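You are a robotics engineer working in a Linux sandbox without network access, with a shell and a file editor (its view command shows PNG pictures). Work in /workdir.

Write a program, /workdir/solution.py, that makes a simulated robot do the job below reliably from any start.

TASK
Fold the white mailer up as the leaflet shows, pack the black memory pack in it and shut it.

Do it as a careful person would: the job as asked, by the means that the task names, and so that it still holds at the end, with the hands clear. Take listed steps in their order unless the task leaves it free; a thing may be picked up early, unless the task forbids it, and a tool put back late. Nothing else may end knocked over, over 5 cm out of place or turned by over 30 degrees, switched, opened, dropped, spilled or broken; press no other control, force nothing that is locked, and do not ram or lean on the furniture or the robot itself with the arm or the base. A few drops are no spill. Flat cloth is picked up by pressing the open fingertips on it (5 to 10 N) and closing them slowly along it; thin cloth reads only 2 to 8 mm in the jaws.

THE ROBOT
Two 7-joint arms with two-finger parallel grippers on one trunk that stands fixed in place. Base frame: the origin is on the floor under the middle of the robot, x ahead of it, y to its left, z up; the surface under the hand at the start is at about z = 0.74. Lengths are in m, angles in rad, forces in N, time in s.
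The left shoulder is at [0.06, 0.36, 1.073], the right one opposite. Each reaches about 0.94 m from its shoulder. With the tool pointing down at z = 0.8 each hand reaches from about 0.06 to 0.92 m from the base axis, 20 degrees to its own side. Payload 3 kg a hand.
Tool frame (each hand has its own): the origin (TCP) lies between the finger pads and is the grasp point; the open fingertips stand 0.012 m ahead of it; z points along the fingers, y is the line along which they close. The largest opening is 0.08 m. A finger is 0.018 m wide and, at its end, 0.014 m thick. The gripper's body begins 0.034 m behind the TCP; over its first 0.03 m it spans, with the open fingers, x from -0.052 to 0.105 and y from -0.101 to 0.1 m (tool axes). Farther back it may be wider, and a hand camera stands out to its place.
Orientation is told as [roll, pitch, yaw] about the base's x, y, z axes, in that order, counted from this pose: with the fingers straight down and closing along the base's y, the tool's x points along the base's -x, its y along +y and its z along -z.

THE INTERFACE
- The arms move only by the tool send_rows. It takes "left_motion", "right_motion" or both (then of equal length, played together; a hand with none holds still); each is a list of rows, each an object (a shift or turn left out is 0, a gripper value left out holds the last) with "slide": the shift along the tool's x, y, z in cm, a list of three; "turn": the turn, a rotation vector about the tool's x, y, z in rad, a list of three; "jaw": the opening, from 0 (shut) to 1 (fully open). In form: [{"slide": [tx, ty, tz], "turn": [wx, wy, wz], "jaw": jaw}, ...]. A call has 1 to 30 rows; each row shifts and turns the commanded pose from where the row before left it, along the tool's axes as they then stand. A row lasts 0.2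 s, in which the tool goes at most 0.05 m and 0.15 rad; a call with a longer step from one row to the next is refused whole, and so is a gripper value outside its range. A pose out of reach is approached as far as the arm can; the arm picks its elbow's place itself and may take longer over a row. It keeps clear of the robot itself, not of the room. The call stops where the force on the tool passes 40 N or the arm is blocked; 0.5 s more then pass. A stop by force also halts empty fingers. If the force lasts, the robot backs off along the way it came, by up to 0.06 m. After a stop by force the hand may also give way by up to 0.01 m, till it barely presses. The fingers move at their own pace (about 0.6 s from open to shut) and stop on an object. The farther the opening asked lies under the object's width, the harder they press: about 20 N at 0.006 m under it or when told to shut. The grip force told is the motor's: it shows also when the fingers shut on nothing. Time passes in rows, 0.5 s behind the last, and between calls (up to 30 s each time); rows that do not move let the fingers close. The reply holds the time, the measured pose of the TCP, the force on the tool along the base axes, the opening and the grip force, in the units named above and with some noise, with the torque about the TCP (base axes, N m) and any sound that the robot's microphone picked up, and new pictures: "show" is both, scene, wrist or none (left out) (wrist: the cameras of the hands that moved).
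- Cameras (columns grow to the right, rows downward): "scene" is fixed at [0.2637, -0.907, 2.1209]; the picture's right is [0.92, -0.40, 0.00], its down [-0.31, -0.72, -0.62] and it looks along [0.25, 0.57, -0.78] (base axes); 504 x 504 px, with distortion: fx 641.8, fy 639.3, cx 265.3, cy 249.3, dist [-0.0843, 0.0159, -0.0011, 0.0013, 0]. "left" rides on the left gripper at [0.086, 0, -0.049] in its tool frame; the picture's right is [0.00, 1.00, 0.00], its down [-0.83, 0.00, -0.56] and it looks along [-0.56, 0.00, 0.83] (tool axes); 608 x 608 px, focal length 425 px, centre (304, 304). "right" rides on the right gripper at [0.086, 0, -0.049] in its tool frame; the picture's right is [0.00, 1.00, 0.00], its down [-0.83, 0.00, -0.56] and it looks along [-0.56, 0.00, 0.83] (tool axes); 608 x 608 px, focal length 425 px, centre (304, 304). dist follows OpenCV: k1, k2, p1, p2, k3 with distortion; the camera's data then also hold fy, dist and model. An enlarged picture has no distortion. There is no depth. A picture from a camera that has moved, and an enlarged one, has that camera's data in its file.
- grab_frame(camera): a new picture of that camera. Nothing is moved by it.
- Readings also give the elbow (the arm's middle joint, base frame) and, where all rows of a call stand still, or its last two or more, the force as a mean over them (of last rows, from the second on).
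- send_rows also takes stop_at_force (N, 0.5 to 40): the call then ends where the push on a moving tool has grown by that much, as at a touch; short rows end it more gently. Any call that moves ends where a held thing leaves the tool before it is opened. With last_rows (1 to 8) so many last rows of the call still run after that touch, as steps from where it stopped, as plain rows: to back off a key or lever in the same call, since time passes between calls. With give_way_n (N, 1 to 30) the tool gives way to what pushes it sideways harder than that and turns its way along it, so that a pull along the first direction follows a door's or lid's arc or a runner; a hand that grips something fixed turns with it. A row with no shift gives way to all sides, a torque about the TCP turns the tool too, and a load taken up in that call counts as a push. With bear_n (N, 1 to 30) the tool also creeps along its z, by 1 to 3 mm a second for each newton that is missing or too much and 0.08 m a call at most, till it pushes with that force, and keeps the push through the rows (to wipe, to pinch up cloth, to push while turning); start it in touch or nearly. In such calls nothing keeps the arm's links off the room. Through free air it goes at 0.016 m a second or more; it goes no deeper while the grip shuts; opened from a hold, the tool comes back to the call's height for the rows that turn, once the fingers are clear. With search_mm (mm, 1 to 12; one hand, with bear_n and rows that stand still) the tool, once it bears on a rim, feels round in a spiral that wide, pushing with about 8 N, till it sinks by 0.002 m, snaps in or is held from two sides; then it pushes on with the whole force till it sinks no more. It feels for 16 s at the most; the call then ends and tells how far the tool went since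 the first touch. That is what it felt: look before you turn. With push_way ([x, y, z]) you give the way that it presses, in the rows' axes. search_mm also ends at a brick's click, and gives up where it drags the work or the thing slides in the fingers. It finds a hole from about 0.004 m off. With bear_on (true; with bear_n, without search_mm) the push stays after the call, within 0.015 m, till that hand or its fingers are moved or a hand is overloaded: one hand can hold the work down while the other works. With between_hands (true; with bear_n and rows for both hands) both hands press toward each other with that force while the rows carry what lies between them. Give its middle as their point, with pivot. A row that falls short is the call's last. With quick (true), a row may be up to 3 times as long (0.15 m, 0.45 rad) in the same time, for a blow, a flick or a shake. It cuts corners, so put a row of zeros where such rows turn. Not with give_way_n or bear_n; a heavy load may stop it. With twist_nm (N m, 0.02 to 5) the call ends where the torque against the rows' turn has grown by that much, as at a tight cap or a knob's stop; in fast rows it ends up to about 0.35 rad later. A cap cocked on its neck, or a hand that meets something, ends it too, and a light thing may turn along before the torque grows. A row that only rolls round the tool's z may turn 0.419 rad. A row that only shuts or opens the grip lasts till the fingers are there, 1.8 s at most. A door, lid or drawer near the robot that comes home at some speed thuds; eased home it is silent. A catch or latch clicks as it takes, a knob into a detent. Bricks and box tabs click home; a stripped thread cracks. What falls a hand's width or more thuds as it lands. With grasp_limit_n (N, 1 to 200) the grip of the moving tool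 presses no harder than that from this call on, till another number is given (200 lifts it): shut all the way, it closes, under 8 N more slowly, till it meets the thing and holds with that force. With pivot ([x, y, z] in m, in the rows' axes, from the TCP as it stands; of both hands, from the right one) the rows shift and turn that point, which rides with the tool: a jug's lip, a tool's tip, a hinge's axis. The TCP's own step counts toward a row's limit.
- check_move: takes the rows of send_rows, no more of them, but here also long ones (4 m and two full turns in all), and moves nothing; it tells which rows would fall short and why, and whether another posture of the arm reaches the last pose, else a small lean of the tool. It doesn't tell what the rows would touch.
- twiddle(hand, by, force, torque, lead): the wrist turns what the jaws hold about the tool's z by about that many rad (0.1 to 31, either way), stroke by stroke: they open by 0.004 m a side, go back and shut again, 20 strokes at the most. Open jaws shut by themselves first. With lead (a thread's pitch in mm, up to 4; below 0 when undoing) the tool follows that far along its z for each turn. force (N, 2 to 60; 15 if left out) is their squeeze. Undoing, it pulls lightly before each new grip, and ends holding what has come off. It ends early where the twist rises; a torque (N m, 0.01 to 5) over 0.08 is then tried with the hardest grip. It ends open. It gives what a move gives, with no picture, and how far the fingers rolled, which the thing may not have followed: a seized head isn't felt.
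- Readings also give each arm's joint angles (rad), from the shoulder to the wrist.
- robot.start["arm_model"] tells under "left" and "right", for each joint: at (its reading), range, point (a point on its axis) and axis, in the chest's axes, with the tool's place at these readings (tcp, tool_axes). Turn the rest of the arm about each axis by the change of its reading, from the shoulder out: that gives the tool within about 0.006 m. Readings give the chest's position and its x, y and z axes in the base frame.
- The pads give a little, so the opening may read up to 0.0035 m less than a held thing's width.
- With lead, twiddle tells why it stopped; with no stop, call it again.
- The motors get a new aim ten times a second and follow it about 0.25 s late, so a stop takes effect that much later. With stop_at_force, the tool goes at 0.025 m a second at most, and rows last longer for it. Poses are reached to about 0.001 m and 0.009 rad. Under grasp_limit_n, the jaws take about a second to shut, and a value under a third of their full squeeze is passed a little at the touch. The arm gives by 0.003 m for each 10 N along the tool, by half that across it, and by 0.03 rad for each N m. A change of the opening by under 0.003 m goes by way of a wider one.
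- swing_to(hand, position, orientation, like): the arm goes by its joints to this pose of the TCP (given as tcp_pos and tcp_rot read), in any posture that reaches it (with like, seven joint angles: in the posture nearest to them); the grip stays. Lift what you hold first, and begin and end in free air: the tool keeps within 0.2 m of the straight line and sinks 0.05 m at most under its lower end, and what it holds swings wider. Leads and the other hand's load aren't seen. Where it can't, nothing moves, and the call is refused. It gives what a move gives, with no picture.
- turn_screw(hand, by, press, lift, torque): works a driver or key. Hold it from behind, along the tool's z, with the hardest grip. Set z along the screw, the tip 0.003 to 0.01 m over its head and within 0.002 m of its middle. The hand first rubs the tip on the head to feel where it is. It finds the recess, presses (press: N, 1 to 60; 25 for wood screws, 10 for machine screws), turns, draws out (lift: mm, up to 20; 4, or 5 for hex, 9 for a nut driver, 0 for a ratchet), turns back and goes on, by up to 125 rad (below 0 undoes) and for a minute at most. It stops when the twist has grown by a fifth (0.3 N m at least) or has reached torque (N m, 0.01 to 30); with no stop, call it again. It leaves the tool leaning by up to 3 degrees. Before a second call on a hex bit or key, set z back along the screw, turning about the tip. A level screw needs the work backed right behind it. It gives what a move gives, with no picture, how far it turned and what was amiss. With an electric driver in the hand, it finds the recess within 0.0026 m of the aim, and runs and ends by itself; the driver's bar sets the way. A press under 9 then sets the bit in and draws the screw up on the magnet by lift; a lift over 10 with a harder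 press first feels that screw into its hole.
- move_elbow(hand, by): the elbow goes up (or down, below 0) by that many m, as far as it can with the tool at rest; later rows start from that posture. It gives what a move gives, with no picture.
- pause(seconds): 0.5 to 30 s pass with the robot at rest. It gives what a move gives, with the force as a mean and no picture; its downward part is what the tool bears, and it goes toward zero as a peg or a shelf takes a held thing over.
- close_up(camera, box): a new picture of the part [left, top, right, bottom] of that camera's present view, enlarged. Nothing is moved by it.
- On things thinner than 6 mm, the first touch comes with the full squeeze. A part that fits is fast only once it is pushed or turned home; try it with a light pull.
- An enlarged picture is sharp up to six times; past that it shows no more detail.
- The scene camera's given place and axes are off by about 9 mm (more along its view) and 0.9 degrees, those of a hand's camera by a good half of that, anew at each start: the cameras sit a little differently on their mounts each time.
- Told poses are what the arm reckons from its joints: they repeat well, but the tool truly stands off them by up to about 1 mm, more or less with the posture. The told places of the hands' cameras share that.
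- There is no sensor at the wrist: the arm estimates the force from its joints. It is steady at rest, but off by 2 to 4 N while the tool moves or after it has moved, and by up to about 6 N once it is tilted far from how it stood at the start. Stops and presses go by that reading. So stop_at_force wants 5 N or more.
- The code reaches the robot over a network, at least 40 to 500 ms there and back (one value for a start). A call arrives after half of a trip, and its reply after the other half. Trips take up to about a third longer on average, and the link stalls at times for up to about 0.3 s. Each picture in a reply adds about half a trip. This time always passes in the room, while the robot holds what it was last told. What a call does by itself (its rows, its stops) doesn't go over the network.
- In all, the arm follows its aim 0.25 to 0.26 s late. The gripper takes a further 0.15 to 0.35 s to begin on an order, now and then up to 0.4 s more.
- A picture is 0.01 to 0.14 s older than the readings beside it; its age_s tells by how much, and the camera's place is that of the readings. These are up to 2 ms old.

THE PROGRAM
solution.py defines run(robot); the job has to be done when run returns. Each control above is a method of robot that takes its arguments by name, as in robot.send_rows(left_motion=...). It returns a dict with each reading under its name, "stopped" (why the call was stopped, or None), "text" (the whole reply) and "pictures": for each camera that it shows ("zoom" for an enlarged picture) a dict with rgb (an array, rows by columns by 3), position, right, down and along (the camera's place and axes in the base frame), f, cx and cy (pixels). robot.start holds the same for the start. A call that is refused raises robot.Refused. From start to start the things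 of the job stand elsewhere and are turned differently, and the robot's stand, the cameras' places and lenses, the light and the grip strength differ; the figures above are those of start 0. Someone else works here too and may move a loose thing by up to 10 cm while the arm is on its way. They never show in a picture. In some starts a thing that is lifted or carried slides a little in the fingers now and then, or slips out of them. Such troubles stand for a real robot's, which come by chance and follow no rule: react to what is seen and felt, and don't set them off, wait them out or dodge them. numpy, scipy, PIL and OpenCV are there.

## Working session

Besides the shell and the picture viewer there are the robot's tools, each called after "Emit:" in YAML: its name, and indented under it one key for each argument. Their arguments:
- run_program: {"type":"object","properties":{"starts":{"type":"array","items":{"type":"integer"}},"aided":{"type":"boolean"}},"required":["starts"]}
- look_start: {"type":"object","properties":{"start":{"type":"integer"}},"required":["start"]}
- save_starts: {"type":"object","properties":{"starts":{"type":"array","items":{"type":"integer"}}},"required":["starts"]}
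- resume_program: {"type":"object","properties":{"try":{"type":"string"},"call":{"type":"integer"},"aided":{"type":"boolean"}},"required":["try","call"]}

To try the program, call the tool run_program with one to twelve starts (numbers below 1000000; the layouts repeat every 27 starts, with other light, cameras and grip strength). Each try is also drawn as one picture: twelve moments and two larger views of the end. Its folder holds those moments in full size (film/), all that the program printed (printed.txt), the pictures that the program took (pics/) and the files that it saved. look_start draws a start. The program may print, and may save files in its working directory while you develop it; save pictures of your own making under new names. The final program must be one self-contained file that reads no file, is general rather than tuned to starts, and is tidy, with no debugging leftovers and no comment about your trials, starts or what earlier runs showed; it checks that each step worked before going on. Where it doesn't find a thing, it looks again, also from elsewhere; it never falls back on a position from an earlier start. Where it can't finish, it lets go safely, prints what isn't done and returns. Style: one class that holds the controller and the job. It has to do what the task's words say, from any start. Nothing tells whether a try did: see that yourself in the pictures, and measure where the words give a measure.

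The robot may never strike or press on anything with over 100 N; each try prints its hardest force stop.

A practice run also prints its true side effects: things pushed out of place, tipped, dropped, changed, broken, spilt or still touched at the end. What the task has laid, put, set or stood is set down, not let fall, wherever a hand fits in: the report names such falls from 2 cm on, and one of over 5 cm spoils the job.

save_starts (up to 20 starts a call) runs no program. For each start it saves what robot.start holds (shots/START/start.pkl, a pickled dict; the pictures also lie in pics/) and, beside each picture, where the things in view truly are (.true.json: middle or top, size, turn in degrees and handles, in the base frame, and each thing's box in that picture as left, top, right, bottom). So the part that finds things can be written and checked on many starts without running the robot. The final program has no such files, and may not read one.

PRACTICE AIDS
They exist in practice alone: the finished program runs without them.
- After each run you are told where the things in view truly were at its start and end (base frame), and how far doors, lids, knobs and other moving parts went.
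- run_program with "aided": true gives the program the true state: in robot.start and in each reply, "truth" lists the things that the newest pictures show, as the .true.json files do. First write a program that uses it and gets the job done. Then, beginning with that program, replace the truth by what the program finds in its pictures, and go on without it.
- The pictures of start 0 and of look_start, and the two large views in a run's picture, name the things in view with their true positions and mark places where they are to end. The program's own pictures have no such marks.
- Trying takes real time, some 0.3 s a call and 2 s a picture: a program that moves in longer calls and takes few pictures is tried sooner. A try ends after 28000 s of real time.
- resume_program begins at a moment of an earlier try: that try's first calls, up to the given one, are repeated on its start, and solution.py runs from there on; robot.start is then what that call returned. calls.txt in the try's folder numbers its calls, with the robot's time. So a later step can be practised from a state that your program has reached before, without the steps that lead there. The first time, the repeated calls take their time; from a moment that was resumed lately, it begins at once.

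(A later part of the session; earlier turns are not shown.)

```bash
cd /workdir && cat lg.sh && ./lg.sh 049 170 | head -230
```

```text
#!/bin/bash
# compact logs of run number $1
for r in /workdir/runs/$1_*; do echo "== $(basename $r)"; grep -vE "held thing left|confirm\[|as much as was asked" $r/log.txt | sed -E 's/; the commanded.*//; s/ +/ /g' | cut -c1-${2:-130}; done
== 049_start277
[29] cal True [0.99, 0.99, 0.98, 0.99, 0.99, 0.98] [-0.2 -0.8 0. ] 
site [550. -65.] edge 326.0 lid 517.0
 [33] pack [609.5 163.2 76.3] 
 [36] pack [610.3 163.5 76.5] 
 [48] pack [622.5 266.5 180. ] 
 [55] turn_blank:785 stopped in row 4 (left hand): JOLT at 40 N 
 [57] turn_blank:786 stopped in row 7 (left hand): JOLT at 40 N 
 [58] turn_blank:786 stopped in row 13 (left hand): JOLT at 40 N 
 [59] turn_blank:786 stopped in row 6 (left hand): JOLT at 40 N 
[67] 106s [ 546.1 -64.5 -167.8] [0.99] clicks 0 
[87] cal True [0.99, 0.98, 0.99, 0.98, 0.99, 0.98] [ 0.2 -1.3 0. ] 
[118] 202s Raising the front wall [ 548.4 -68.6 -167.8] [0.89] clicks 0 front 85
[132] 226s Turning the mailer [ 515.8 -63.2 -135.3] [0.84] clicks 0 
[159] 286s Raising the back wall [ 512.7 -59.6 -136.4] [0.75] clicks 0 back 88
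[174] 310s Turning the mailer [548.7 -65.6 -90.4] [0.95] clicks 0 
[198] 366s Folding the ears in [548. -65.9 -90.3] [0.97] clicks 0 fe+ 88 be+ 84
[222] 423s Folding the ears in [546.9 -66.2 -90.4] [0.99] clicks 0 fe- 87 be- 84
[247] 469s Raising a side flap [546.2 -67.7 -90.2] [0.97] clicks 0 o- 42
 [271] lock_side_wall:1024 heard: click, click
[288] 542s Building a side wall [545.2 -66.4 -90.1] [0.98] clicks 2 o- 89
[313] 586s Raising a side flap [545.7 -65.8 -90.2] [0.97] clicks 2 o+ 43
 [331] lock_side_wall:1024 heard: click, click
[348] 649s Building a side wall [545.5 -66.3 -90.2] [0.97] clicks 2 o+ 89
 [352] pack [622.5 265.5 180. ] 
 [355] pack [621.5 265.8 179.1] 
[369] 683s Putting the pack in [545.5 -66.2 -90.3] [0.97] clicks 2 
 [373] pack [551. -65. 180.] 
[377] 693s Putting the pack in [545.3 -66.3 -90.2] [0.97] clicks 2 
[402] 738s Folding a wing in [544.6 -66.4 -89.8] [0.94] clicks 2 w+ 94
[427] 784s Folding a wing in [543.7 -66.2 -89.9] [0.96] clicks 2 w- 94
[443] 811s Turning the mailer [ 550. -62.3 -180. ] [0.96] clicks 2 
[476] 887s Shutting the lid [ 549. -50.9 -179.6] [0.99] clicks 2 lid 91
The mailer is folded, packed and shut.
== 049_start278
[29] cal True [0.98, 0.98, 0.98, 0.98, 0.98, 0.98] [-0.7 -1.6 0. ] 
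site [475. -13.] edge 322.0 lid 521.0
 [33] pack [534.4 124.9 48.9] 
 [36] pack [534.8 125.1 48.8] 
 [48] pack [543. 318. 180.] 
[65] 96s [ 475.8 -13.2 -167.6] [0.98] clicks 0 
[86] cal True [0.98, 0.98, 0.98, 0.98, 0.98, 0.98] [-0.2 -1.4 0. ] 
 [104] raise_front_wall:898 stopped in row 2 (right hand): JOLT at 40 N 
[118] 192s Raising the front wall [ 478.6 -18.4 -167.4] [0.94] clicks 0 front 84
[132] 214s Turning the mailer [ 473. -10.6 -135. ] [0.94] clicks 0 
 [148] raise_back_wall:928 right hand out of reach, approached as far as the arm can: row 5 (row 5: the arm would meet the other arm; short by 0.009 m and 0.0 rad)
Raising the back wall: a pose was out of reach.
[160] 265s Raising the back wall [ 471.6 -7.8 -135.7] [0.93] clicks 0 back 40
 [177] raise_back_wall:929 right hand out of reach, approached as far as the arm can: row 3 (row 3: the arm would meet the other arm; short by 0.009 m and 0.0 rad)
Raising the back wall: a pose was out of reach.
[188] 317s Raising the back wall [ 472.1 -7.2 -135.7] [0.91] clicks 0 back 48
 [205] raise_back_wall:929 right hand out of reach, approached as far as the arm can: row 1 (row 1: the arm would meet the other arm; short by 0.009 m and 0.0 rad)
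Raising the back wall: a pose was out of reach.
[217] 370s Raising the back wall [ 472.6 -7. -135.6] [0.93] clicks 0 back 48
 [234] raise_back_wall:929 right hand out of reach, approached as far as the arm can: row 2 (row 2: the arm would meet the other arm; short by 0.004 m and 0.0 rad)
Raising the back wall: a pose was out of reach.
[245] 421s Raising the back wall [ 473.3 -6.6 -135.6] [0.91] clicks 0 back 50
The job is not done: Raising the back wall did not work.
== 049_start299
[29] cal True [0.99, 0.98, 0.98, 0.98, 0.99, 0.98] [-1.8 -1.4 0. ] 
site [535. -65.] edge 374.0 lid 569.0
 [33] pack [567.3 195.5 102.7] 
 [36] pack [567.5 195.1 102.5] 
 [48] pack [607.5 266.5 180. ] 
 [56] turn_blank:786 stopped in row 21 (left hand): JOLT at 40 N 
 [57] turn_blank:786 stopped in row 3 (left hand): JOLT at 40 N 
[66] 132s [ 508.5 -42.8 -152.8] [0.98] clicks 0 
[81] 166s [ 536.3 -63.5 -168.4] [0.98] clicks 0 
[101] cal True [0.98, 0.98, 0.98, 0.98, 0.98, 0.98] [-2.8 -1.1 0. ] 
[132] 285s Raising the front wall [ 538.8 -67.2 -168.2] [0.95] clicks 0 front 86
[146] 315s Turning the mailer [ 534.6 -64.4 -134.7] [0.84] clicks 0 
[173] 385s Raising the back wall [ 529.8 -59.1 -136.4] [0.76] clicks 0 back 88
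[188] 416s Turning the mailer [535.8 -65.5 -89.3] [0.97] clicks 0 
[212] 480s Folding the ears in [536.8 -64.5 -88.8] [0.97] clicks 0 fe+ 89 be+ 82
[236] 548s Folding the ears in [535.8 -65. -88.6] [0.99] clicks 0 fe- 85 be- 86
[261] 605s Raising a side flap [535.5 -66.4 -88.6] [0.98] clicks 0 o- 41
 [283] lock_side_wall:1027 heard: click, click
[301] 692s Building a side wall [534.8 -66.1 -88.6] [0.98] clicks 2 o- 89
[327] 749s Raising a side flap [536.9 -64.2 -88.3] [0.96] clicks 2 o+ 43
 [345] lock_side_wall:1024 heard: click, click
[362] 823s Building a side wall [540.1 -64.5 -87.9] [0.96] clicks 2 o+ 90
 [366] pack [606.5 266.5 180. ] 
 [369] pack [607. 266. 180.] 
[383] 866s Putting the pack in [540.2 -64.9 -87.9] [0.95] clicks 2 
 [387] pack [543.2 -62.9 1.7] 
[391] 878s Putting the pack in [540.1 -64.6 -87.9] [0.95] clicks 2 
[416] 933s Folding a wing in [541. -65. -87.6] [0.95] clicks 2 w+ 94
[441] 990s Folding a wing in [538.4 -64.8 -87.6] [0.94] clicks 2 w- 94
[457] 1025s Turning the mailer [ 536.9 -63.1 -179.6] [0.97] clicks 2 
[490] 1114s Shutting the lid [ 537.2 -59. -179.1] [0.99] clicks 2 lid 90
The mailer is folded, packed and shut.
== 049_start303
[29] cal True [0.98, 0.98, 0.98, 0.98, 0.98, 0.98] [-0.7 1.6 0. ] 
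site [550. -65.] edge 426.0 lid 605.0
 [33] pack [519.4 146.6 118.6] 
 [36] pack [519.7 146.9 118.6] 
 [44] pack [535.5 165.9 129.5] 
 [47] pack [535.4 166.1 129.7] 
 [59] pack [617.5 262.5 180. ] 
[75] 129s [ 550.7 -65.1 -168. ] [0.98] clicks 0 
[95] cal True [0.98, 0.98, 0.98, 0.98, 0.98, 0.98] [-0.9 1. 0. ] 
 [107] raise_front_wall:890 stopped in row 6 (right hand): JOLT at 40 N 
[129] 239s Raising the front wall [ 551.6 -71. -168.2] [0.98] clicks 0 front 86
[143] 265s Turning the mailer [ 549.4 -64.2 -134.9] [0.98] clicks 0 
[170] 330s Raising the back wall [ 546.4 -59. -136.4] [0.94] clicks 0 back 88
[184] 355s Turning the mailer [549.8 -64.7 -90.1] [0.97] clicks 0 
[208] 414s Folding the ears in [549.4 -64.3 -90.1] [0.97] clicks 0 fe+ 88 be+ 83
[232] 475s Folding the ears in [548.5 -64.8 -90.4] [0.99] clicks 0 fe- 88 be- 85
[257] 526s Raising a side flap [547.7 -65.7 -90.3] [0.97] clicks 0 o- 43
 [283] lock_side_wall:1024 heard: click, click
[300] 606s Building a side wall [547.7 -66.2 -90.6] [0.97] clicks 2 o- 90
[325] 655s Raising a side flap [547.7 -65.3 -91.1] [0.95] clicks 2 o+ 43
 [343] lock_side_wall:1021 heard: click, click
[362] 724s Building a side wall [548.4 -65.7 -91.3] [0.97] clicks 2 o+ 90
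 [366] pack [617.5 261.5 180. ] 
 [369] pack [709. 242.5 180. ] 
 [372] pack [709.5 242. 180. ] 
[386] 766s Putting the pack in [548.5 -66. -91.1] [0.97] clicks 2 
 [390] pack [551. -67.5 180. ] 
[394] 778s Putting the pack in [548.4 -65.8 -91.3] [0.96] clicks 2 
[419] 829s Folding a wing in [548.7 -67.7 -91.6] [0.92] clicks 2 w+ 95
[444] 878s Folding a wing in [548.2 -68. -92. ] [0.96] clicks 2 w- 95
[459] 908s Turning the mailer [ 552.1 -64.4 -180. ] [0.97] clicks 2 
[493] 989s Shutting the lid [ 553.1 -60.5 -180.1] [0.99] clicks 2 lid 90
The mailer is folded, packed and shut.
```

View /workdir/runs/049_start278/film.png

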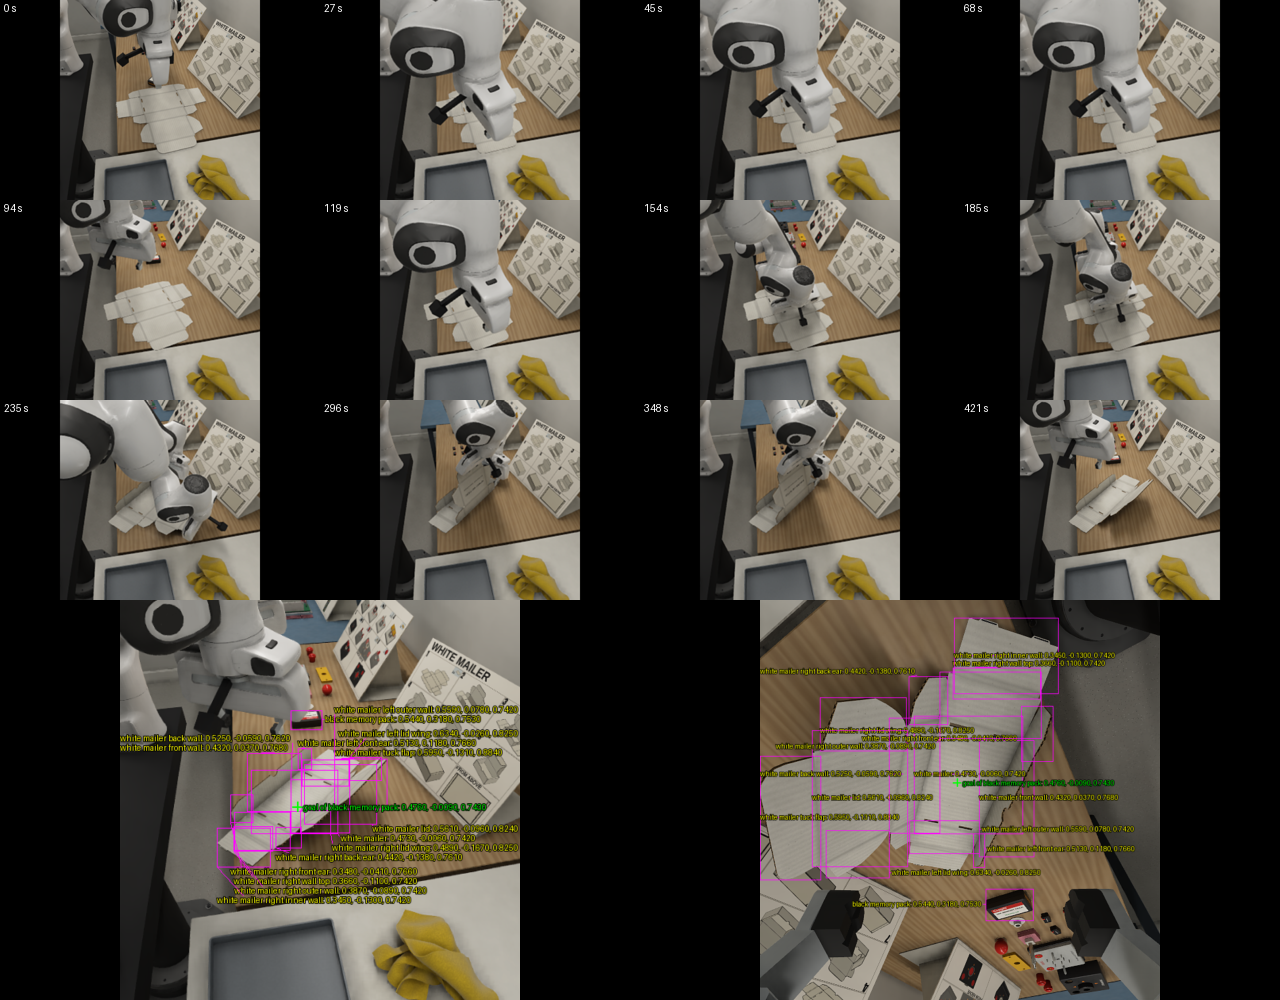

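```bash
cd /workdir && cat kin.py; cat k2.txt; ls; ls shots | head -50; grep -h "^site" runs/*/log.txt | sort | uniq -c
```

```text
"""kinematics-only dry run: reach and arm clearance per step"""
import glob,sys,arm
exec(''.join(open(f).read() for f in sorted(glob.glob('src/*.py'))))
class Fake:
    class Refused(Exception): pass
    def __init__(s):
        s.P={'left':hand((550,200,1000),180),'right':hand((500,-250,1000),180)}; s.A={h:arm.Arm(h) for h in HANDS}; s.j=dict.fromkeys(HANDS,.08); s.t=0
        for h in HANDS: s.A[h].jump(s.P[h])
        s.start=s.rd(); s.reset()
    def reset(s):
        s.bad={}
        for h in HANDS: s.A[h].jump(s.P[h])
    def rd(s):
        d=dict(clock=s.t,text='',stopped=None,left_finger_force=0)
        for h in HANDS: d.update({h+'_tcp_pos':s.P[h][:3,3]/1000,h+'_tcp_rot':Rotation.from_matrix(s.P[h][:3,:3]@FINGERS_DOWN).as_euler('xyz'),h+'_opening':s.j[h],h+'_force':[0,0,15*(s.P[h][2,3]<760)]})
        return d
    def pause(s,seconds): s.t+=seconds; return s.rd()
    def send_rows(s,left_motion=None,right_motion=None,**k):
        M=dict(left=left_motion,right=right_motion); s.t+=.7; line=['%s:%d'%(f.f_code.co_name[:9],f.f_lineno) for f in stack() if f.f_code.co_name not in('go','send','travel','follow','swing','call','send_rows','stack','grip','press')][0]
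        for i in range(len(left_motion or right_motion)):
            s.t+=.2
            for h,m in M.items():
                if m:
                    assert np.linalg.norm(m[i]['slide'])<=5 and np.linalg.norm(m[i]['turn'])<=.15
                    s.P[h]=s.P[h]@frame(np.array(m[i]['slide'])*10,turned(np.degrees(m[i]['turn']))); s.j[h]=m[i].get('jaw',s.j[h]/.08)*.08
                    e=s.A[h].ik(s.P[h],6)
                    if e>3:
                        e=s.A[h].jump(s.P[h])
                        if e>3: s.bad['IK %s %s %s'%(h[0],line,[n+1 for n in range(7) if min(abs(s.A[h].q[n]-s.A[h].lim[n]))<0.01])]=1
                    r=np.linalg.norm(s.A[h].c[s.A[h].sl==5][0]-s.A[h].p[1])
                    if r>700: k='far %s %s'%(h[0],line); s.bad[k]=max(s.bad.get(k,0),round(r))
                    x=(s.A[h].c[:,0]-s.A[h].sr)[s.A[h].sl>=5].min()
                    if x<230: k='x %s %s'%(h[0],line); s.bad[k]=min(s.bad.get(k,999),round(x))
            c=arm.clearance(*s.A.values())
            if c[0]<(5 if c[1]==c[2]==7 else 35): k='%d-%d %s'%(c[1],c[2],line); s.bad[k]=min(s.bad.get(k,999),round(c[0]))
        return s.rd()
def stack():
    f=sys._getframe()
    while f: yield f; f=f.f_back
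class K(MailerJob):
    def look(s,*n): return []
    def straighten(s,n): pass
    def confirm_place(s,*r): pass
    def recognise(s,*a): return s.place,s.folds
    def share(s,*a): return 1
    def opening(s,n): return super().opening(n) or 3
    def find_pack(s,*a): return s.pack
    def holds_pack(s): return True
    def do(s,name,side,f,*a):
        s.side=side; s.robot.reset(); f(*a); s.inspect()
        print(' %s%s'%(name,s.robot.bad or ''),end='')
def chain(site,yf=YAW_FRONT,yb=YAW_BACK,short=False):
    j=K(Fake()); j.site=np.array(site,float); j.place=np.r_[j.site,yf]; j.table_edge=350; j.pack=np.r_[j.site+(70,330),0]; print(site,yf,yb,end=':'); j.inspect()
    j.do('B',-1,j.raise_front_wall); j.do('s',1,j.slide_to,np.r_[site,yb]); j.do('A',1,j.raise_back_wall)
    if not short:
        j.do('s',1,j.slide_to,np.r_[site,-90]); j.do('C',1,j.fold_ears); j.do('C',-1,j.fold_ears); j.do('f',-1,j.raise_side_flap); j.do('D',-1,j.build_side_wall); j.folds['top+']=40; j.do('D',1,j.build_side_wall); j.do('F',-1,j.put_pack_in); j.do('f',1,j.pack_is_in)
        j.do('E',1,j.fold_wing); j.do('E',-1,j.fold_wing); j.do('s',1,j.slide_to,np.r_[site,-180]); j.do('G',-1,j.close_up)
    print(' t=%.0f'%j.robot.t)
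if __name__=='__main__': exec(sys.argv[1])
for site in ((545,-62),(500,-62),(560,-40),(545,-113),(548,-217)):
    j=K(Fake()); j.site=np.array(site,float); j.place=np.r_[j.site,-90]; j.table_edge=350; print(site,end=':'); j.inspect()
    j.do('C',1,j.fold_ears); j.do('C',-1,j.fold_ears); print()
addstate.py
arm.py
ck
ct.py
dev.py
dv.py
e1.py
e1.txt
e10.py
e10b.py
e2.py
e2.txt
e3.py
e3.txt
e4.py
e4.txt
e5.py
e6.py
e7.py
e8.py
e9.py
e9r.py
ed.py
ex
k2.txt
kin.py
last.sh
lay.py
lg.sh
lib0.py
lib1.py
lib1_ok1.py
mk.sh
mont.py
mrun.py
msim.py
ov.py
pics
pt.py
pv.py
rect.py
runs
scan.py
shots
solution.py
src
src_old1
src_old2
start0
statelist.txt
steps.py
steps_ok1.py
t1.py
topv.py
v
vt.py
0
1
10
11
12
13
14
15
16
17
18
19
2
20
21
22
23
24
25
26
3
4
5
6
7
8
9
      1 site [ 539. -113.] edge 326.0 lid 489.0
      1 site [ 543. -161.] edge 326.0 lid 493.0
      1 site [ 550. -161.] edge 370.0 lid 695.0
      2 site [ 550. -161.] edge 374.0 lid 695.0
      1 site [ 550. -213.] edge 326.0 lid 569.0
      1 site [ 550. -213.] edge 374.0 lid 553.0
      3 site [ 550. -213.] edge 426.0 lid 513.0
      1 site [ 555. -213.] edge 470.0 lid 649.0
      1 site [475. -13.] edge 322.0 lid 521.0
      1 site [511. -65.] edge 374.0 lid 585.0
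      1 site [535. -65.] edge 374.0 lid 569.0
      1 site [539. -65.] edge 374.0 lid 569.0
      1 site [550. -61.] edge 422.0 lid 605.0
      3 site [550. -65.] edge 326.0 lid 501.0
      1 site [550. -65.] edge 326.0 lid 517.0
      1 site [550. -65.] edge 426.0 lid 605.0
      3 site [559. -65.] edge 474.0 lid 689.0
```

```bash
cd /workdir && cat lay.py | head -40; cat arm.py; ls shots/8 shots/8/pics
```

```text
import json,glob,numpy as np
for n in range(27):
    th={}
    oth=[]
    for f in glob.glob(f'shots/{n}/pics/*.true.json'):
        for t in json.load(open(f))['things']:
            th[t['name']]=t
            if 'mailer' not in t['name'] and 'pack' not in t['name'] and 'centre' in t: oth.append((t['name'],t['centre']))
    m=th.get('white mailer'); p=th.get('black memory pack'); s=th.get('steel stick')
    a=np.radians(m['yaw']); v=np.array([-np.sin(a),np.cos(a)]); c=np.array(m['centre'][:2]); b=c+v*0.078
    o=min(oth,key=lambda o:o[1][1]) if oth else None
    e=s['centre'][0]-0.238 if s else np.nan
    print(n,'c',c.round(3),'yaw %4.0f'%m['yaw'],'bbox',b.round(3),'edge %.3f'%e,'b-edge %.3f'%(b[0]-e),'stick y %.3f'%(s['centre'][1] if s else np.nan),'pack',p and (p['centre'][:2],p['yaw']),o and (o[0][:8],o[1][:2]))
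"""approximate kinematics and arm-arm clearance (mm, world)"""
import numpy as np, pickle
from scipy.spatial.transform import Rotation as Rot
AM=pickle.load(open('/workdir/shots/4/start.pkl','rb'))['arm_model']
def rodr(a,t):
    K=np.array([[0,-a[2],a[1]],[a[2],0,-a[0]],[-a[1],a[0],0]]); return np.eye(3)+np.sin(t)*K+(1-np.cos(t))*K@K
class Arm:
    def __init__(s,h):
        m=AM[h]; s.h=h; s.q0=np.array(m['at']); s.q=s.q0.copy(); s.lim=np.array(m['range']); s.p=np.array(m['point'])*1000+[0,0,1073]; s.a=np.array(m['axis']); s.a/=np.linalg.norm(s.a,axis=1)[:,None]
        s.M0=np.eye(4); s.M0[:3,:3]=Rot.from_matrix(np.array(m['tool_axes']).T).as_matrix(); s.M0[:3,3]=np.array(m['tcp'])*1000+[0,0,1073]
        p=s.p; w=p[4]; f=s.a[4]*np.sign(s.a[4]@(w-p[3])); side=s.a[5]*np.sign(s.a[5][1])*(1 if h=='right' else -1)*BULGE; z=s.M0[:3,2]
        S=[(4,w+side*45,58),(4,w-f*230,60),(4,w-f*180+side*35,52),(3,p[3],70),(3,w-f*300,62)]+[(4,w-f*k+side*75,33) for k in(60,100,140)]
        S+=[(5,w,52),(5,p[6]-107*z-35*z,50),(5,p[6]-107*z,50),(5,p[6]-80*z,46),(5,(w+p[6]-107*z)/2,50)]
        H=[((0,0,-135),46),((0,0,-110),40),((-36,0,-65),20),((90,0,-66),26),((55,0,-92),16)]+[((0,y,zz),r) for y in(-78,-52,-26,0,26,52,78) for zz,r in((-56,23),(-78,27))]
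        S+=[(6,(s.M0@[*c,1])[:3],r) for c,r in H]
        s.sl=np.array([x[0] for x in S]); s.sc=np.array([[*x[1],1] for x in S]); s.sr=np.array([x[2] for x in S])
    def fk(s,q):
        M=np.eye(4); L=[]; J=[]
        for i in range(7):
            J.append(((M@[*s.p[i],1])[:3],M[:3,:3]@s.a[i])); R=rodr(s.a[i],q[i]-s.q0[i]); D=np.eye(4); D[:3,:3]=R; D[:3,3]=s.p[i]-R@s.p[i]; M=M@D; L.append(M)
        E=M@s.M0; return E,np.array([np.r_[np.cross(a,E[:3,3]-p)/300,a] for p,a in J]).T,np.array(L)
    def ik(s,G,n=12):
        q=s.q.copy()
        for k in range(n):
            E,J,L=s.fk(q); e=np.r_[(G[:3,3]-E[:3,3])/300,Rot.from_matrix(G[:3,:3]@E[:3,:3].T).as_rotvec()]
            Ji=J.T@np.linalg.inv(J@J.T+1e-3*np.eye(6)); pull=(s.q0-q)*[.1,.3,.3,.1,.1,.1,0]*(k<n-3)
            q=np.clip(q+np.clip(Ji@e+(np.eye(7)-Ji@J)@pull,-.3,.3),*s.lim.T)
        s.q=q; E,J,L=s.fk(q); s.c=np.einsum('nij,nj->ni',L[s.sl],s.sc)[:,:3]
        s.err=max(np.linalg.norm(G[:3,3]-E[:3,3]),300*Rot.from_matrix(G[:3,:3]@E[:3,:3].T).magnitude()); return s.err
    def jump(s,G):
        m=1 if s.h=='right' else -1; az=np.degrees(np.arctan2(m*G[1,3]+360,G[0,3]-60)); z=-G[:3,2]; a=np.cross([0,0,1],z); w=a/max(np.linalg.norm(a),1e-9)*np.arccos(np.clip(z[2],-1,1))
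        x=Rot.from_rotvec(-w).apply(G[:3,0].copy()); c=(m*np.degrees(np.arctan2(x[1],x[0]))-az-45)%360+az+45
        s.q=s.q0.copy(); s.q[0]=np.radians(az); s.q[6]=np.clip(np.radians(az-c+180),*s.lim[6]); return s.ik(G,40)
def clearance(A,B):
    d=np.linalg.norm(A.c[:,None]-B.c[None],axis=2)-A.sr[:,None]-B.sr[None]; i,j=np.unravel_index(d.argmin(),d.shape); return d[i,j],A.sl[i]+1,B.sl[j]+1
BULGE=1
shots/8:
pics
start.pkl

shots/8/pics:
000_left.json
000_left.png
000_left.true.json
000_right.json
000_right.png
000_right.true.json
000_scene.json
000_scene.png
000_scene.true.json
```

```bash
cd /workdir && time python3 kin.py "chain((475,-13)); chain((515,-65)); chain((550,-13))" 2>&1 | cut -c1-2500; grep -n -B2 -A3 "out of reach" runs/049_start278/trace.txt | cut -c1-260 | head -30
```

```text
(475, -13) -168 -135: B s A{'5-7 raise_bac:929': 34, 'x r raise_bac:934': 209, 'IK r raise_bac:934 [4]': 1, 'IK r inspect:646 [4]': 1, 'x r inspect:646': 197} s C{'5-6 fold_ears:958': 32} C{'6-5 fold_ears:958': 24, '6-5 fold_ears:960': 34} f D{'5-5 roll_inne:999': 24} D{'5-5 gather_si:1012': 15} F f E E s G t=606
(515, -65) -168 -135: B s A s C C{'5-5 fold_ears:958': 11, '5-5 fold_ears:960': 22} f D D{'5-5 gather_si:1012': 32} F f E E s G t=606
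(550, -13) -168 -135: B{'5-5 raise_fro:897': 23, '5-5 raise_fro:900': 34} s A s C C{'5-5 fold_ears:958': 35} f D D F f E E s G t=606
real	0m31.035s
user	0m30.590s
sys	0m0.119s
```

```bash
cd /workdir && python3 lay.py 2>&1 | cut -c1-170; ls runs/049_start278; sed -n 140,152p runs/049_start278/trace.txt | cut -c1-260; sed -n 144,150p runs/049_start278/calls.txt | cut -c1-300; sed -n 1,45p dev.py | cut -c1-260
```

```text
0 c [0.645 0.003] yaw   93 bbox [ 0.567 -0.001] edge 0.475 b-edge 0.092 stick y 0.436 pack ([0.607, 0.264], 13.0) ('white du', [0.713, 0.362])
1 c [ 0.515 -0.163] yaw -112 bbox [ 0.587 -0.192] edge nan b-edge nan stick y nan pack ([0.671, 0.127], -149.0) ('yellow p', [0.641, -0.546])
2 c [ 0.535 -0.092] yaw  -70 bbox [ 0.608 -0.065] edge 0.375 b-edge 0.233 stick y 0.436 pack ([0.568, 0.196], 103.0) ('white du', [0.613, 0.362])
3 c [ 0.609 -0.179] yaw  151 bbox [ 0.571 -0.247] edge 0.375 b-edge 0.196 stick y 0.286 pack ([0.567, 0.094], 168.0) ('white du', [0.613, 0.212])
4 c [ 0.509 -0.034] yaw  -86 bbox [ 0.587 -0.029] edge 0.325 b-edge 0.262 stick y 0.436 pack ([0.559, 0.238], 174.0) ('white du', [0.563, 0.362])
5 c [ 0.472 -0.108] yaw -170 bbox [ 0.486 -0.185] edge 0.325 b-edge 0.161 stick y 0.286 pack ([0.465, 0.084], -112.0) ('white du', [0.563, 0.212])
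6 c [ 0.616 -0.159] yaw -119 bbox [ 0.684 -0.197] edge nan b-edge nan stick y nan pack ([0.519, 0.146], 119.0) ('white du', [0.663, 0.362])
7 c [ 0.499 -0.076] yaw -103 bbox [ 0.575 -0.094] edge 0.325 b-edge 0.250 stick y 0.436 pack ([0.61, 0.164], 77.0) ('white du', [0.563, 0.362])
8 c [ 0.532 -0.033] yaw -176 bbox [ 0.537 -0.111] edge 0.325 b-edge 0.212 stick y 0.486 pack ([0.534, 0.125], -132.0) ('white du', [0.563, 0.412])
9 c [ 0.583 -0.166] yaw  -47 bbox [ 0.64  -0.113] edge nan b-edge nan stick y nan pack ([0.581, 0.131], -34.0) ('yellow p', [0.692, -0.496])
10 c [0.576 0.022] yaw  162 bbox [ 0.552 -0.052] edge 0.325 b-edge 0.227 stick y 0.486 pack ([0.431, 0.258], 32.0) ('white du', [0.563, 0.412])
11 c [ 0.524 -0.167] yaw  160 bbox [ 0.497 -0.24 ] edge 0.375 b-edge 0.122 stick y 0.286 pack ([0.647, 0.034], -32.0) ('white du', [0.613, 0.212])
12 c [ 0.472 -0.123] yaw -100 bbox [ 0.549 -0.137] edge 0.325 b-edge 0.224 stick y 0.436 pack ([0.448, 0.191], -105.0) ('white du', [0.563, 0.362])
13 c [ 0.637 -0.237] yaw -163 bbox [ 0.66  -0.312] edge nan b-edge nan stick y nan pack ([0.579, 0.109], -19.0) ('grey clo', [0.54, -0.642])
14 c [ 0.628 -0.258] yaw   46 bbox [ 0.572 -0.204] edge nan b-edge nan stick y nan pack ([0.788, 0.005], 179.0) ('microswi', [0.595, 0.228])
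15 c [ 0.614 -0.21 ] yaw -123 bbox [ 0.679 -0.252] edge 0.475 b-edge 0.204 stick y 0.286 pack ([0.605, 0.102], -60.0) ('white du', [0.713, 0.212])
16 c [ 0.535 -0.226] yaw  -69 bbox [ 0.608 -0.198] edge 0.375 b-edge 0.233 stick y 0.336 pack ([0.569, 0.096], 52.0) ('white du', [0.613, 0.262])
17 c [ 0.591 -0.177] yaw  175 bbox [ 0.584 -0.255] edge 0.375 b-edge 0.209 stick y 0.336 pack ([0.53, 0.088], -44.0) ('white du', [0.613, 0.262])
18 c [ 0.57  -0.038] yaw -143 bbox [ 0.617 -0.1  ] edge nan b-edge nan stick y nan pack ([0.637, 0.205], 93.0) ('microswi', [0.495, 0.377])
19 c [ 0.523 -0.202] yaw  162 bbox [ 0.499 -0.276] edge 0.375 b-edge 0.124 stick y 0.286 pack ([0.618, 0.053], -127.0) ('white du', [0.613, 0.212])
20 c [ 0.588 -0.134] yaw  -28 bbox [ 0.625 -0.065] edge 0.325 b-edge 0.300 stick y 0.336 pack ([0.444, 0.168], -55.0) ('white du', [0.563, 0.262])
21 c [ 0.507 -0.101] yaw  -91 bbox [ 0.585 -0.102] edge nan b-edge nan stick y nan pack ([0.454, 0.156], 110.0) None
22 c [ 0.597 -0.253] yaw -150 bbox [ 0.636 -0.321] edge nan b-edge nan stick y nan pack ([0.535, 0.048], -29.0) ('grey clo', [0.44, -0.592])
23 c [ 0.487 -0.066] yaw -118 bbox [ 0.556 -0.103] edge 0.325 b-edge 0.231 stick y 0.436 pack ([0.462, 0.175], 152.0) ('white du', [0.563, 0.362])
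24 c [ 0.499 -0.156] yaw -122 bbox [ 0.565 -0.197] edge nan b-edge nan stick y nan pack ([0.703, 0.018], 76.0) ('white du', [0.613, 0.212])
25 c [ 0.5  -0.09] yaw -111 bbox [ 0.573 -0.118] edge 0.375 b-edge 0.198 stick y 0.336 pack ([0.673, 0.083], 50.0) ('white du', [0.613, 0.262])
26 c [ 0.594 -0.12 ] yaw -178 bbox [ 0.597 -0.198] edge 0.425 b-edge 0.172 stick y 0.286 pack ([0.563, 0.139], 50.0) ('white du', [0.663, 0.212])
calls.txt
dump065.pkl
dump118.pkl
dump132.pkl
dump160.pkl
dump188.pkl
dump217.pkl
dump245.pkl
film
film.png
log.txt
pics
printed.txt
solution.py
states.txt
trace.txt
177 297 raise_back_wall:929 A[ -0.2  24.5 177.8] F[-0.  4.  2.] j43.9 g0 B[-162.4    0.4    5.9] F[ 2. -3. 16.] j79.9 g0 q [ 0.1  0.3  0.4  0.5 -2.1] [ 0.3  0.7  0.1  0.4 -2.3]
178 299 let_go:1162 A[  0.   24.6 178.2] F[1. 4. 2.] j63.9 g0 B[-162.4    0.4    5.9] F[ 2. -2. 16.] j79.9 g0 q [ 0.1  0.3  0.4  0.5 -2.1] [ 0.3  0.7  0.1  0.4 -2.3]
179 300 let_go:1163 A[  0.8  57.8 239.7] F[ 1.  4. -1.] j63.9 g0 B[-162.4    0.4    5.9] F[ 3. -2. 16.] j79.9 g0 q [ 0.1  0.2  0.4  0.4 -2.1] [ 0.3  0.7  0.1  0.4 -2.3]
180 305 let_go:1164 A[235.8 238.2 260.4] F[ 0.  0. -0.] j63.9 g0 B[-162.5    0.5    5.9] F[ 1. -3. 17.] j79.9 g0 q [-0.3 -0.4  0.3  0.1 -0.4] [ 0.3  0.7  0.1  0.4 -2.3]
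181 306 straighten:272 A[236.3 238.3 260.1] F[0. 1. 0.] j63.9 g0 B[-162.5    0.5    5.9] F[ 2. -2. 16.] j79.9 g0 q [ 0.  -0.3  0.   0.  -0.3] [ 0.3  0.7  0.1  0.4 -2.3]
182 307 let_go:1162 A[236.2 238.4 260.1] F[0. 1. 0.] j63.9 g0 B[-162.5    0.5    5.9] F[ 1. -2. 17.] j79.9 g0 q [ 0.  -0.3  0.   0.  -0.3] [ 0.3  0.7  0.1  0.4 -2.3]
183 309 let_go:1163 A[235.8 238.6 259.9] F[-0.  2.  1.] j63.9 g0 B[-185.4   -2.2   62.5] F[ 0. -1. -0.] j79.9 g0 q [ 0.  -0.3  0.   0.  -0.3] [ 0.3  0.6  0.1  0.4 -2.3]
184 313 let_go:1164 A[235.4 238.4 259.5] F[-1.  1.  1.] j63.9 g0 B[-247.8 -254.9  259.8] F[-0. -0. -1.] j79.9 g0 q [ 0.  -0.3  0.   0.  -0.3] [ 0.2 -0.3 -0.2 -0.1 -0.3]
185 316 inspect:646 A[138.8  38.7 284.2] F[1. 2. 2.] j79.9 g0 B[ -35.5 -139.   284.4] F[-2. -0. -1.] j79.9 g0 q [ 0.4 -0.4  0.2  0.1 -0.6] [ 0.5 -0.4  0.1  0.1 -0.5]
186 317 inspect:650 A[138.9  39.  284.1] F[1. 1. 3.] j79.9 g0 B[ -36.  -139.2  284.4] F[-1. -1.  1.] j79.9 g0 q [ 0.4 -0.4  0.2  0.1 -0.6] [ 0.5 -0.4  0.1  0.1 -0.5]
189 322 raise_back_wall:918 A[ -0.6 289.4  50.3] F[-1.  1.  3.] j43.9 g0 B[ -34.6 -139.6  284.7] F[-1. -2.  0.] j79.9 g0 q [ 0.2  0.6  0.  -0.  -2.1] [ 0.5 -0.4  0.1  0.1 -0.5]
190 326 raise_back_wall:919 A[ -0.  289.   50.4] F[ 1. -1.  1.] j43.9 g0 B[-161.9    0.7   46.2] F[ 0. -0. -0.] j79.9 g0 q [ 0.2  0.6  0.  -0.  -2.1] [ 0.4  0.6 -0.1  0.5 -2.4]
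191 327 confirm_place:661 A[ -0.2 289.3  50.2] F[ 1. -1.  1.] j43.9 g0 B[-162.1    0.2   46. ] F[-1. -1. -2.] j79.9 g0 q [ 0.2  0.6  0.  -0.  -2.1] [ 0.4  0.6 -0.1  0.5 -2.4]
144 233.4 s send_rows
145 235.0 s send_rows
146 238.4 s send_rows
147 241.7 s send_rows
148 243.3 s send_rows
149 245.1 s send_rows
150 247.0 s send_rows

import traceback,pickle
CHEAT=False
np.set_printoptions(precision=1,suppress=True,linewidth=250)
LOG=open('log.txt','w')
def print(*a):
    LOG.write(' '.join(str(x) for x in a)+'\n'); LOG.flush()
TN={'front':'front wall','back':'back wall','lid':'lid','tuck':'tuck flap'}
for _m,_w in(('+','right'),('-','left')):
    for _a,_b in(('front ear','front ear'),('back ear','back ear'),('outer','outer wall'),('top','wall top'),('inner','inner wall'),('wing','lid wing')): TN[_a+_m]=_w+' '+_b
def _ab(k): return ''.join(w[0] for w in k[:-1].split())+k[-1] if k[-1] in '+-' else k
class Dev(MailerJob):
    def __init__(s,robot):
        s.th={}; s.fresh=set(); s.n=0; s.trace=True; super().__init__(robot); s.note(robot.start)
    def note(s,r):
        t=r.get('truth')
        if t:
            for x in (t['things'] if isinstance(t,dict) else t): k=x['name'].replace('white mailer ',''); s.th[k]=x; s.fresh.add(k)
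    def call(s,c,**a):
        s.n+=1; r=super().call(c,**a); s.note(r)
        f=[f for f in traceback.extract_stack() if f.name not in('call','send','_pk','go','travel','follow','swing','grip','wait','press','look','<listcomp>')][-1]; where='%s:%d'%(f.name,f.lineno)
        for l in r['text'].split('\n'):
            if any(w in l.lower() for w in('heard','out of reach','stopped')): print('   [%d] %s %s'%(s.n,where,l.replace('the force on the tool passed its limit','JOLT').split('(the readings')[0][:150]))
        if c!='grab_frame': TR.write('%d %.0f %s '%(s.n,r['clock'],where)+' '.join('%s%s F%s j%.1f g%.0f'%(k,(np.linalg.inv(on_table(*s.place))@s.measured(s.hand_of(k))@[0,0,TIP,1])[:3]*[s.side,1,1],s.force(k).round(),s.opening(s.hand_of(k)),s.read[s.hand_of(k
        return r
    def peek(s,tag=''):
        s.fresh=set(); s.note(s.robot.grab_frame(camera=s.hand_of('A'))); s.note(s.robot.grab_frame(camera=s.hand_of('B'))); s.n+=2; print('   peek[%d]'%s.n,tag,s.true())
    def true(s):
        if 'white mailer' not in s.fresh: return ''
        m=s.th['white mailer']; d=np.r_[s.place[:2]-np.array(m['centre'][:2])*1000,wrap(s.place[2]-m['yaw'])]
        o='err %s tilt %s | '%(d,m['tilt'])+' '.join('%s %.0f/%s'%(_ab(k),s.folds[k],'%.0f'%s.th[v]['now'] if v in s.fresh else '?') for k,v in TN.items() if (v in s.fresh and abs(s.th[v]['now']-s.folds[k])>1.5) or k in s.free); s.fresh=set(); return o
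    free=()
    def share(s,*a,**k):
        r=super().share(*a,**k); s.shares.append(float(round(r,2))); return r
    shares=[]; raw=[]; bias=np.zeros(3)
    def prepare(s,c,p): s.raw=s.raw[-7:]+[(c,{k:(np.asarray(v,np.uint8) if k=='rgb' else v) for k,v in p.items()})]; return super().prepare(c,p)
    def inspect(s,states=({},),free=()):
        s.fresh=set(); s.shares=[]; s.free=free
        s.raw=[]; s.expect=(s.place.copy(),dict(s.folds))
        try:
            return super().inspect(states,free)
        finally:
            pickle.dump(dict(raw=s.raw,what=getattr(s,'what',''),expect=s.expect,mounts=s.mounts,offsets=s.offsets,bias=s.bias,th={k:s.th[k] for k in s.fresh},read={h+'_opening':.08 for h in HANDS}),open('dump%03d.pkl'%s.n,'wb'))
            print('[%d] %.0fs %s'%(s.n,s.read['clock'],getattr(s,'what','')),s.place,s.shares,'clicks %d'%s.clicks,s.true() or ' '.join('%s %.0f'%(_ab(k),s.folds[k]) for k in free)); s.save()
    def save(s):
```

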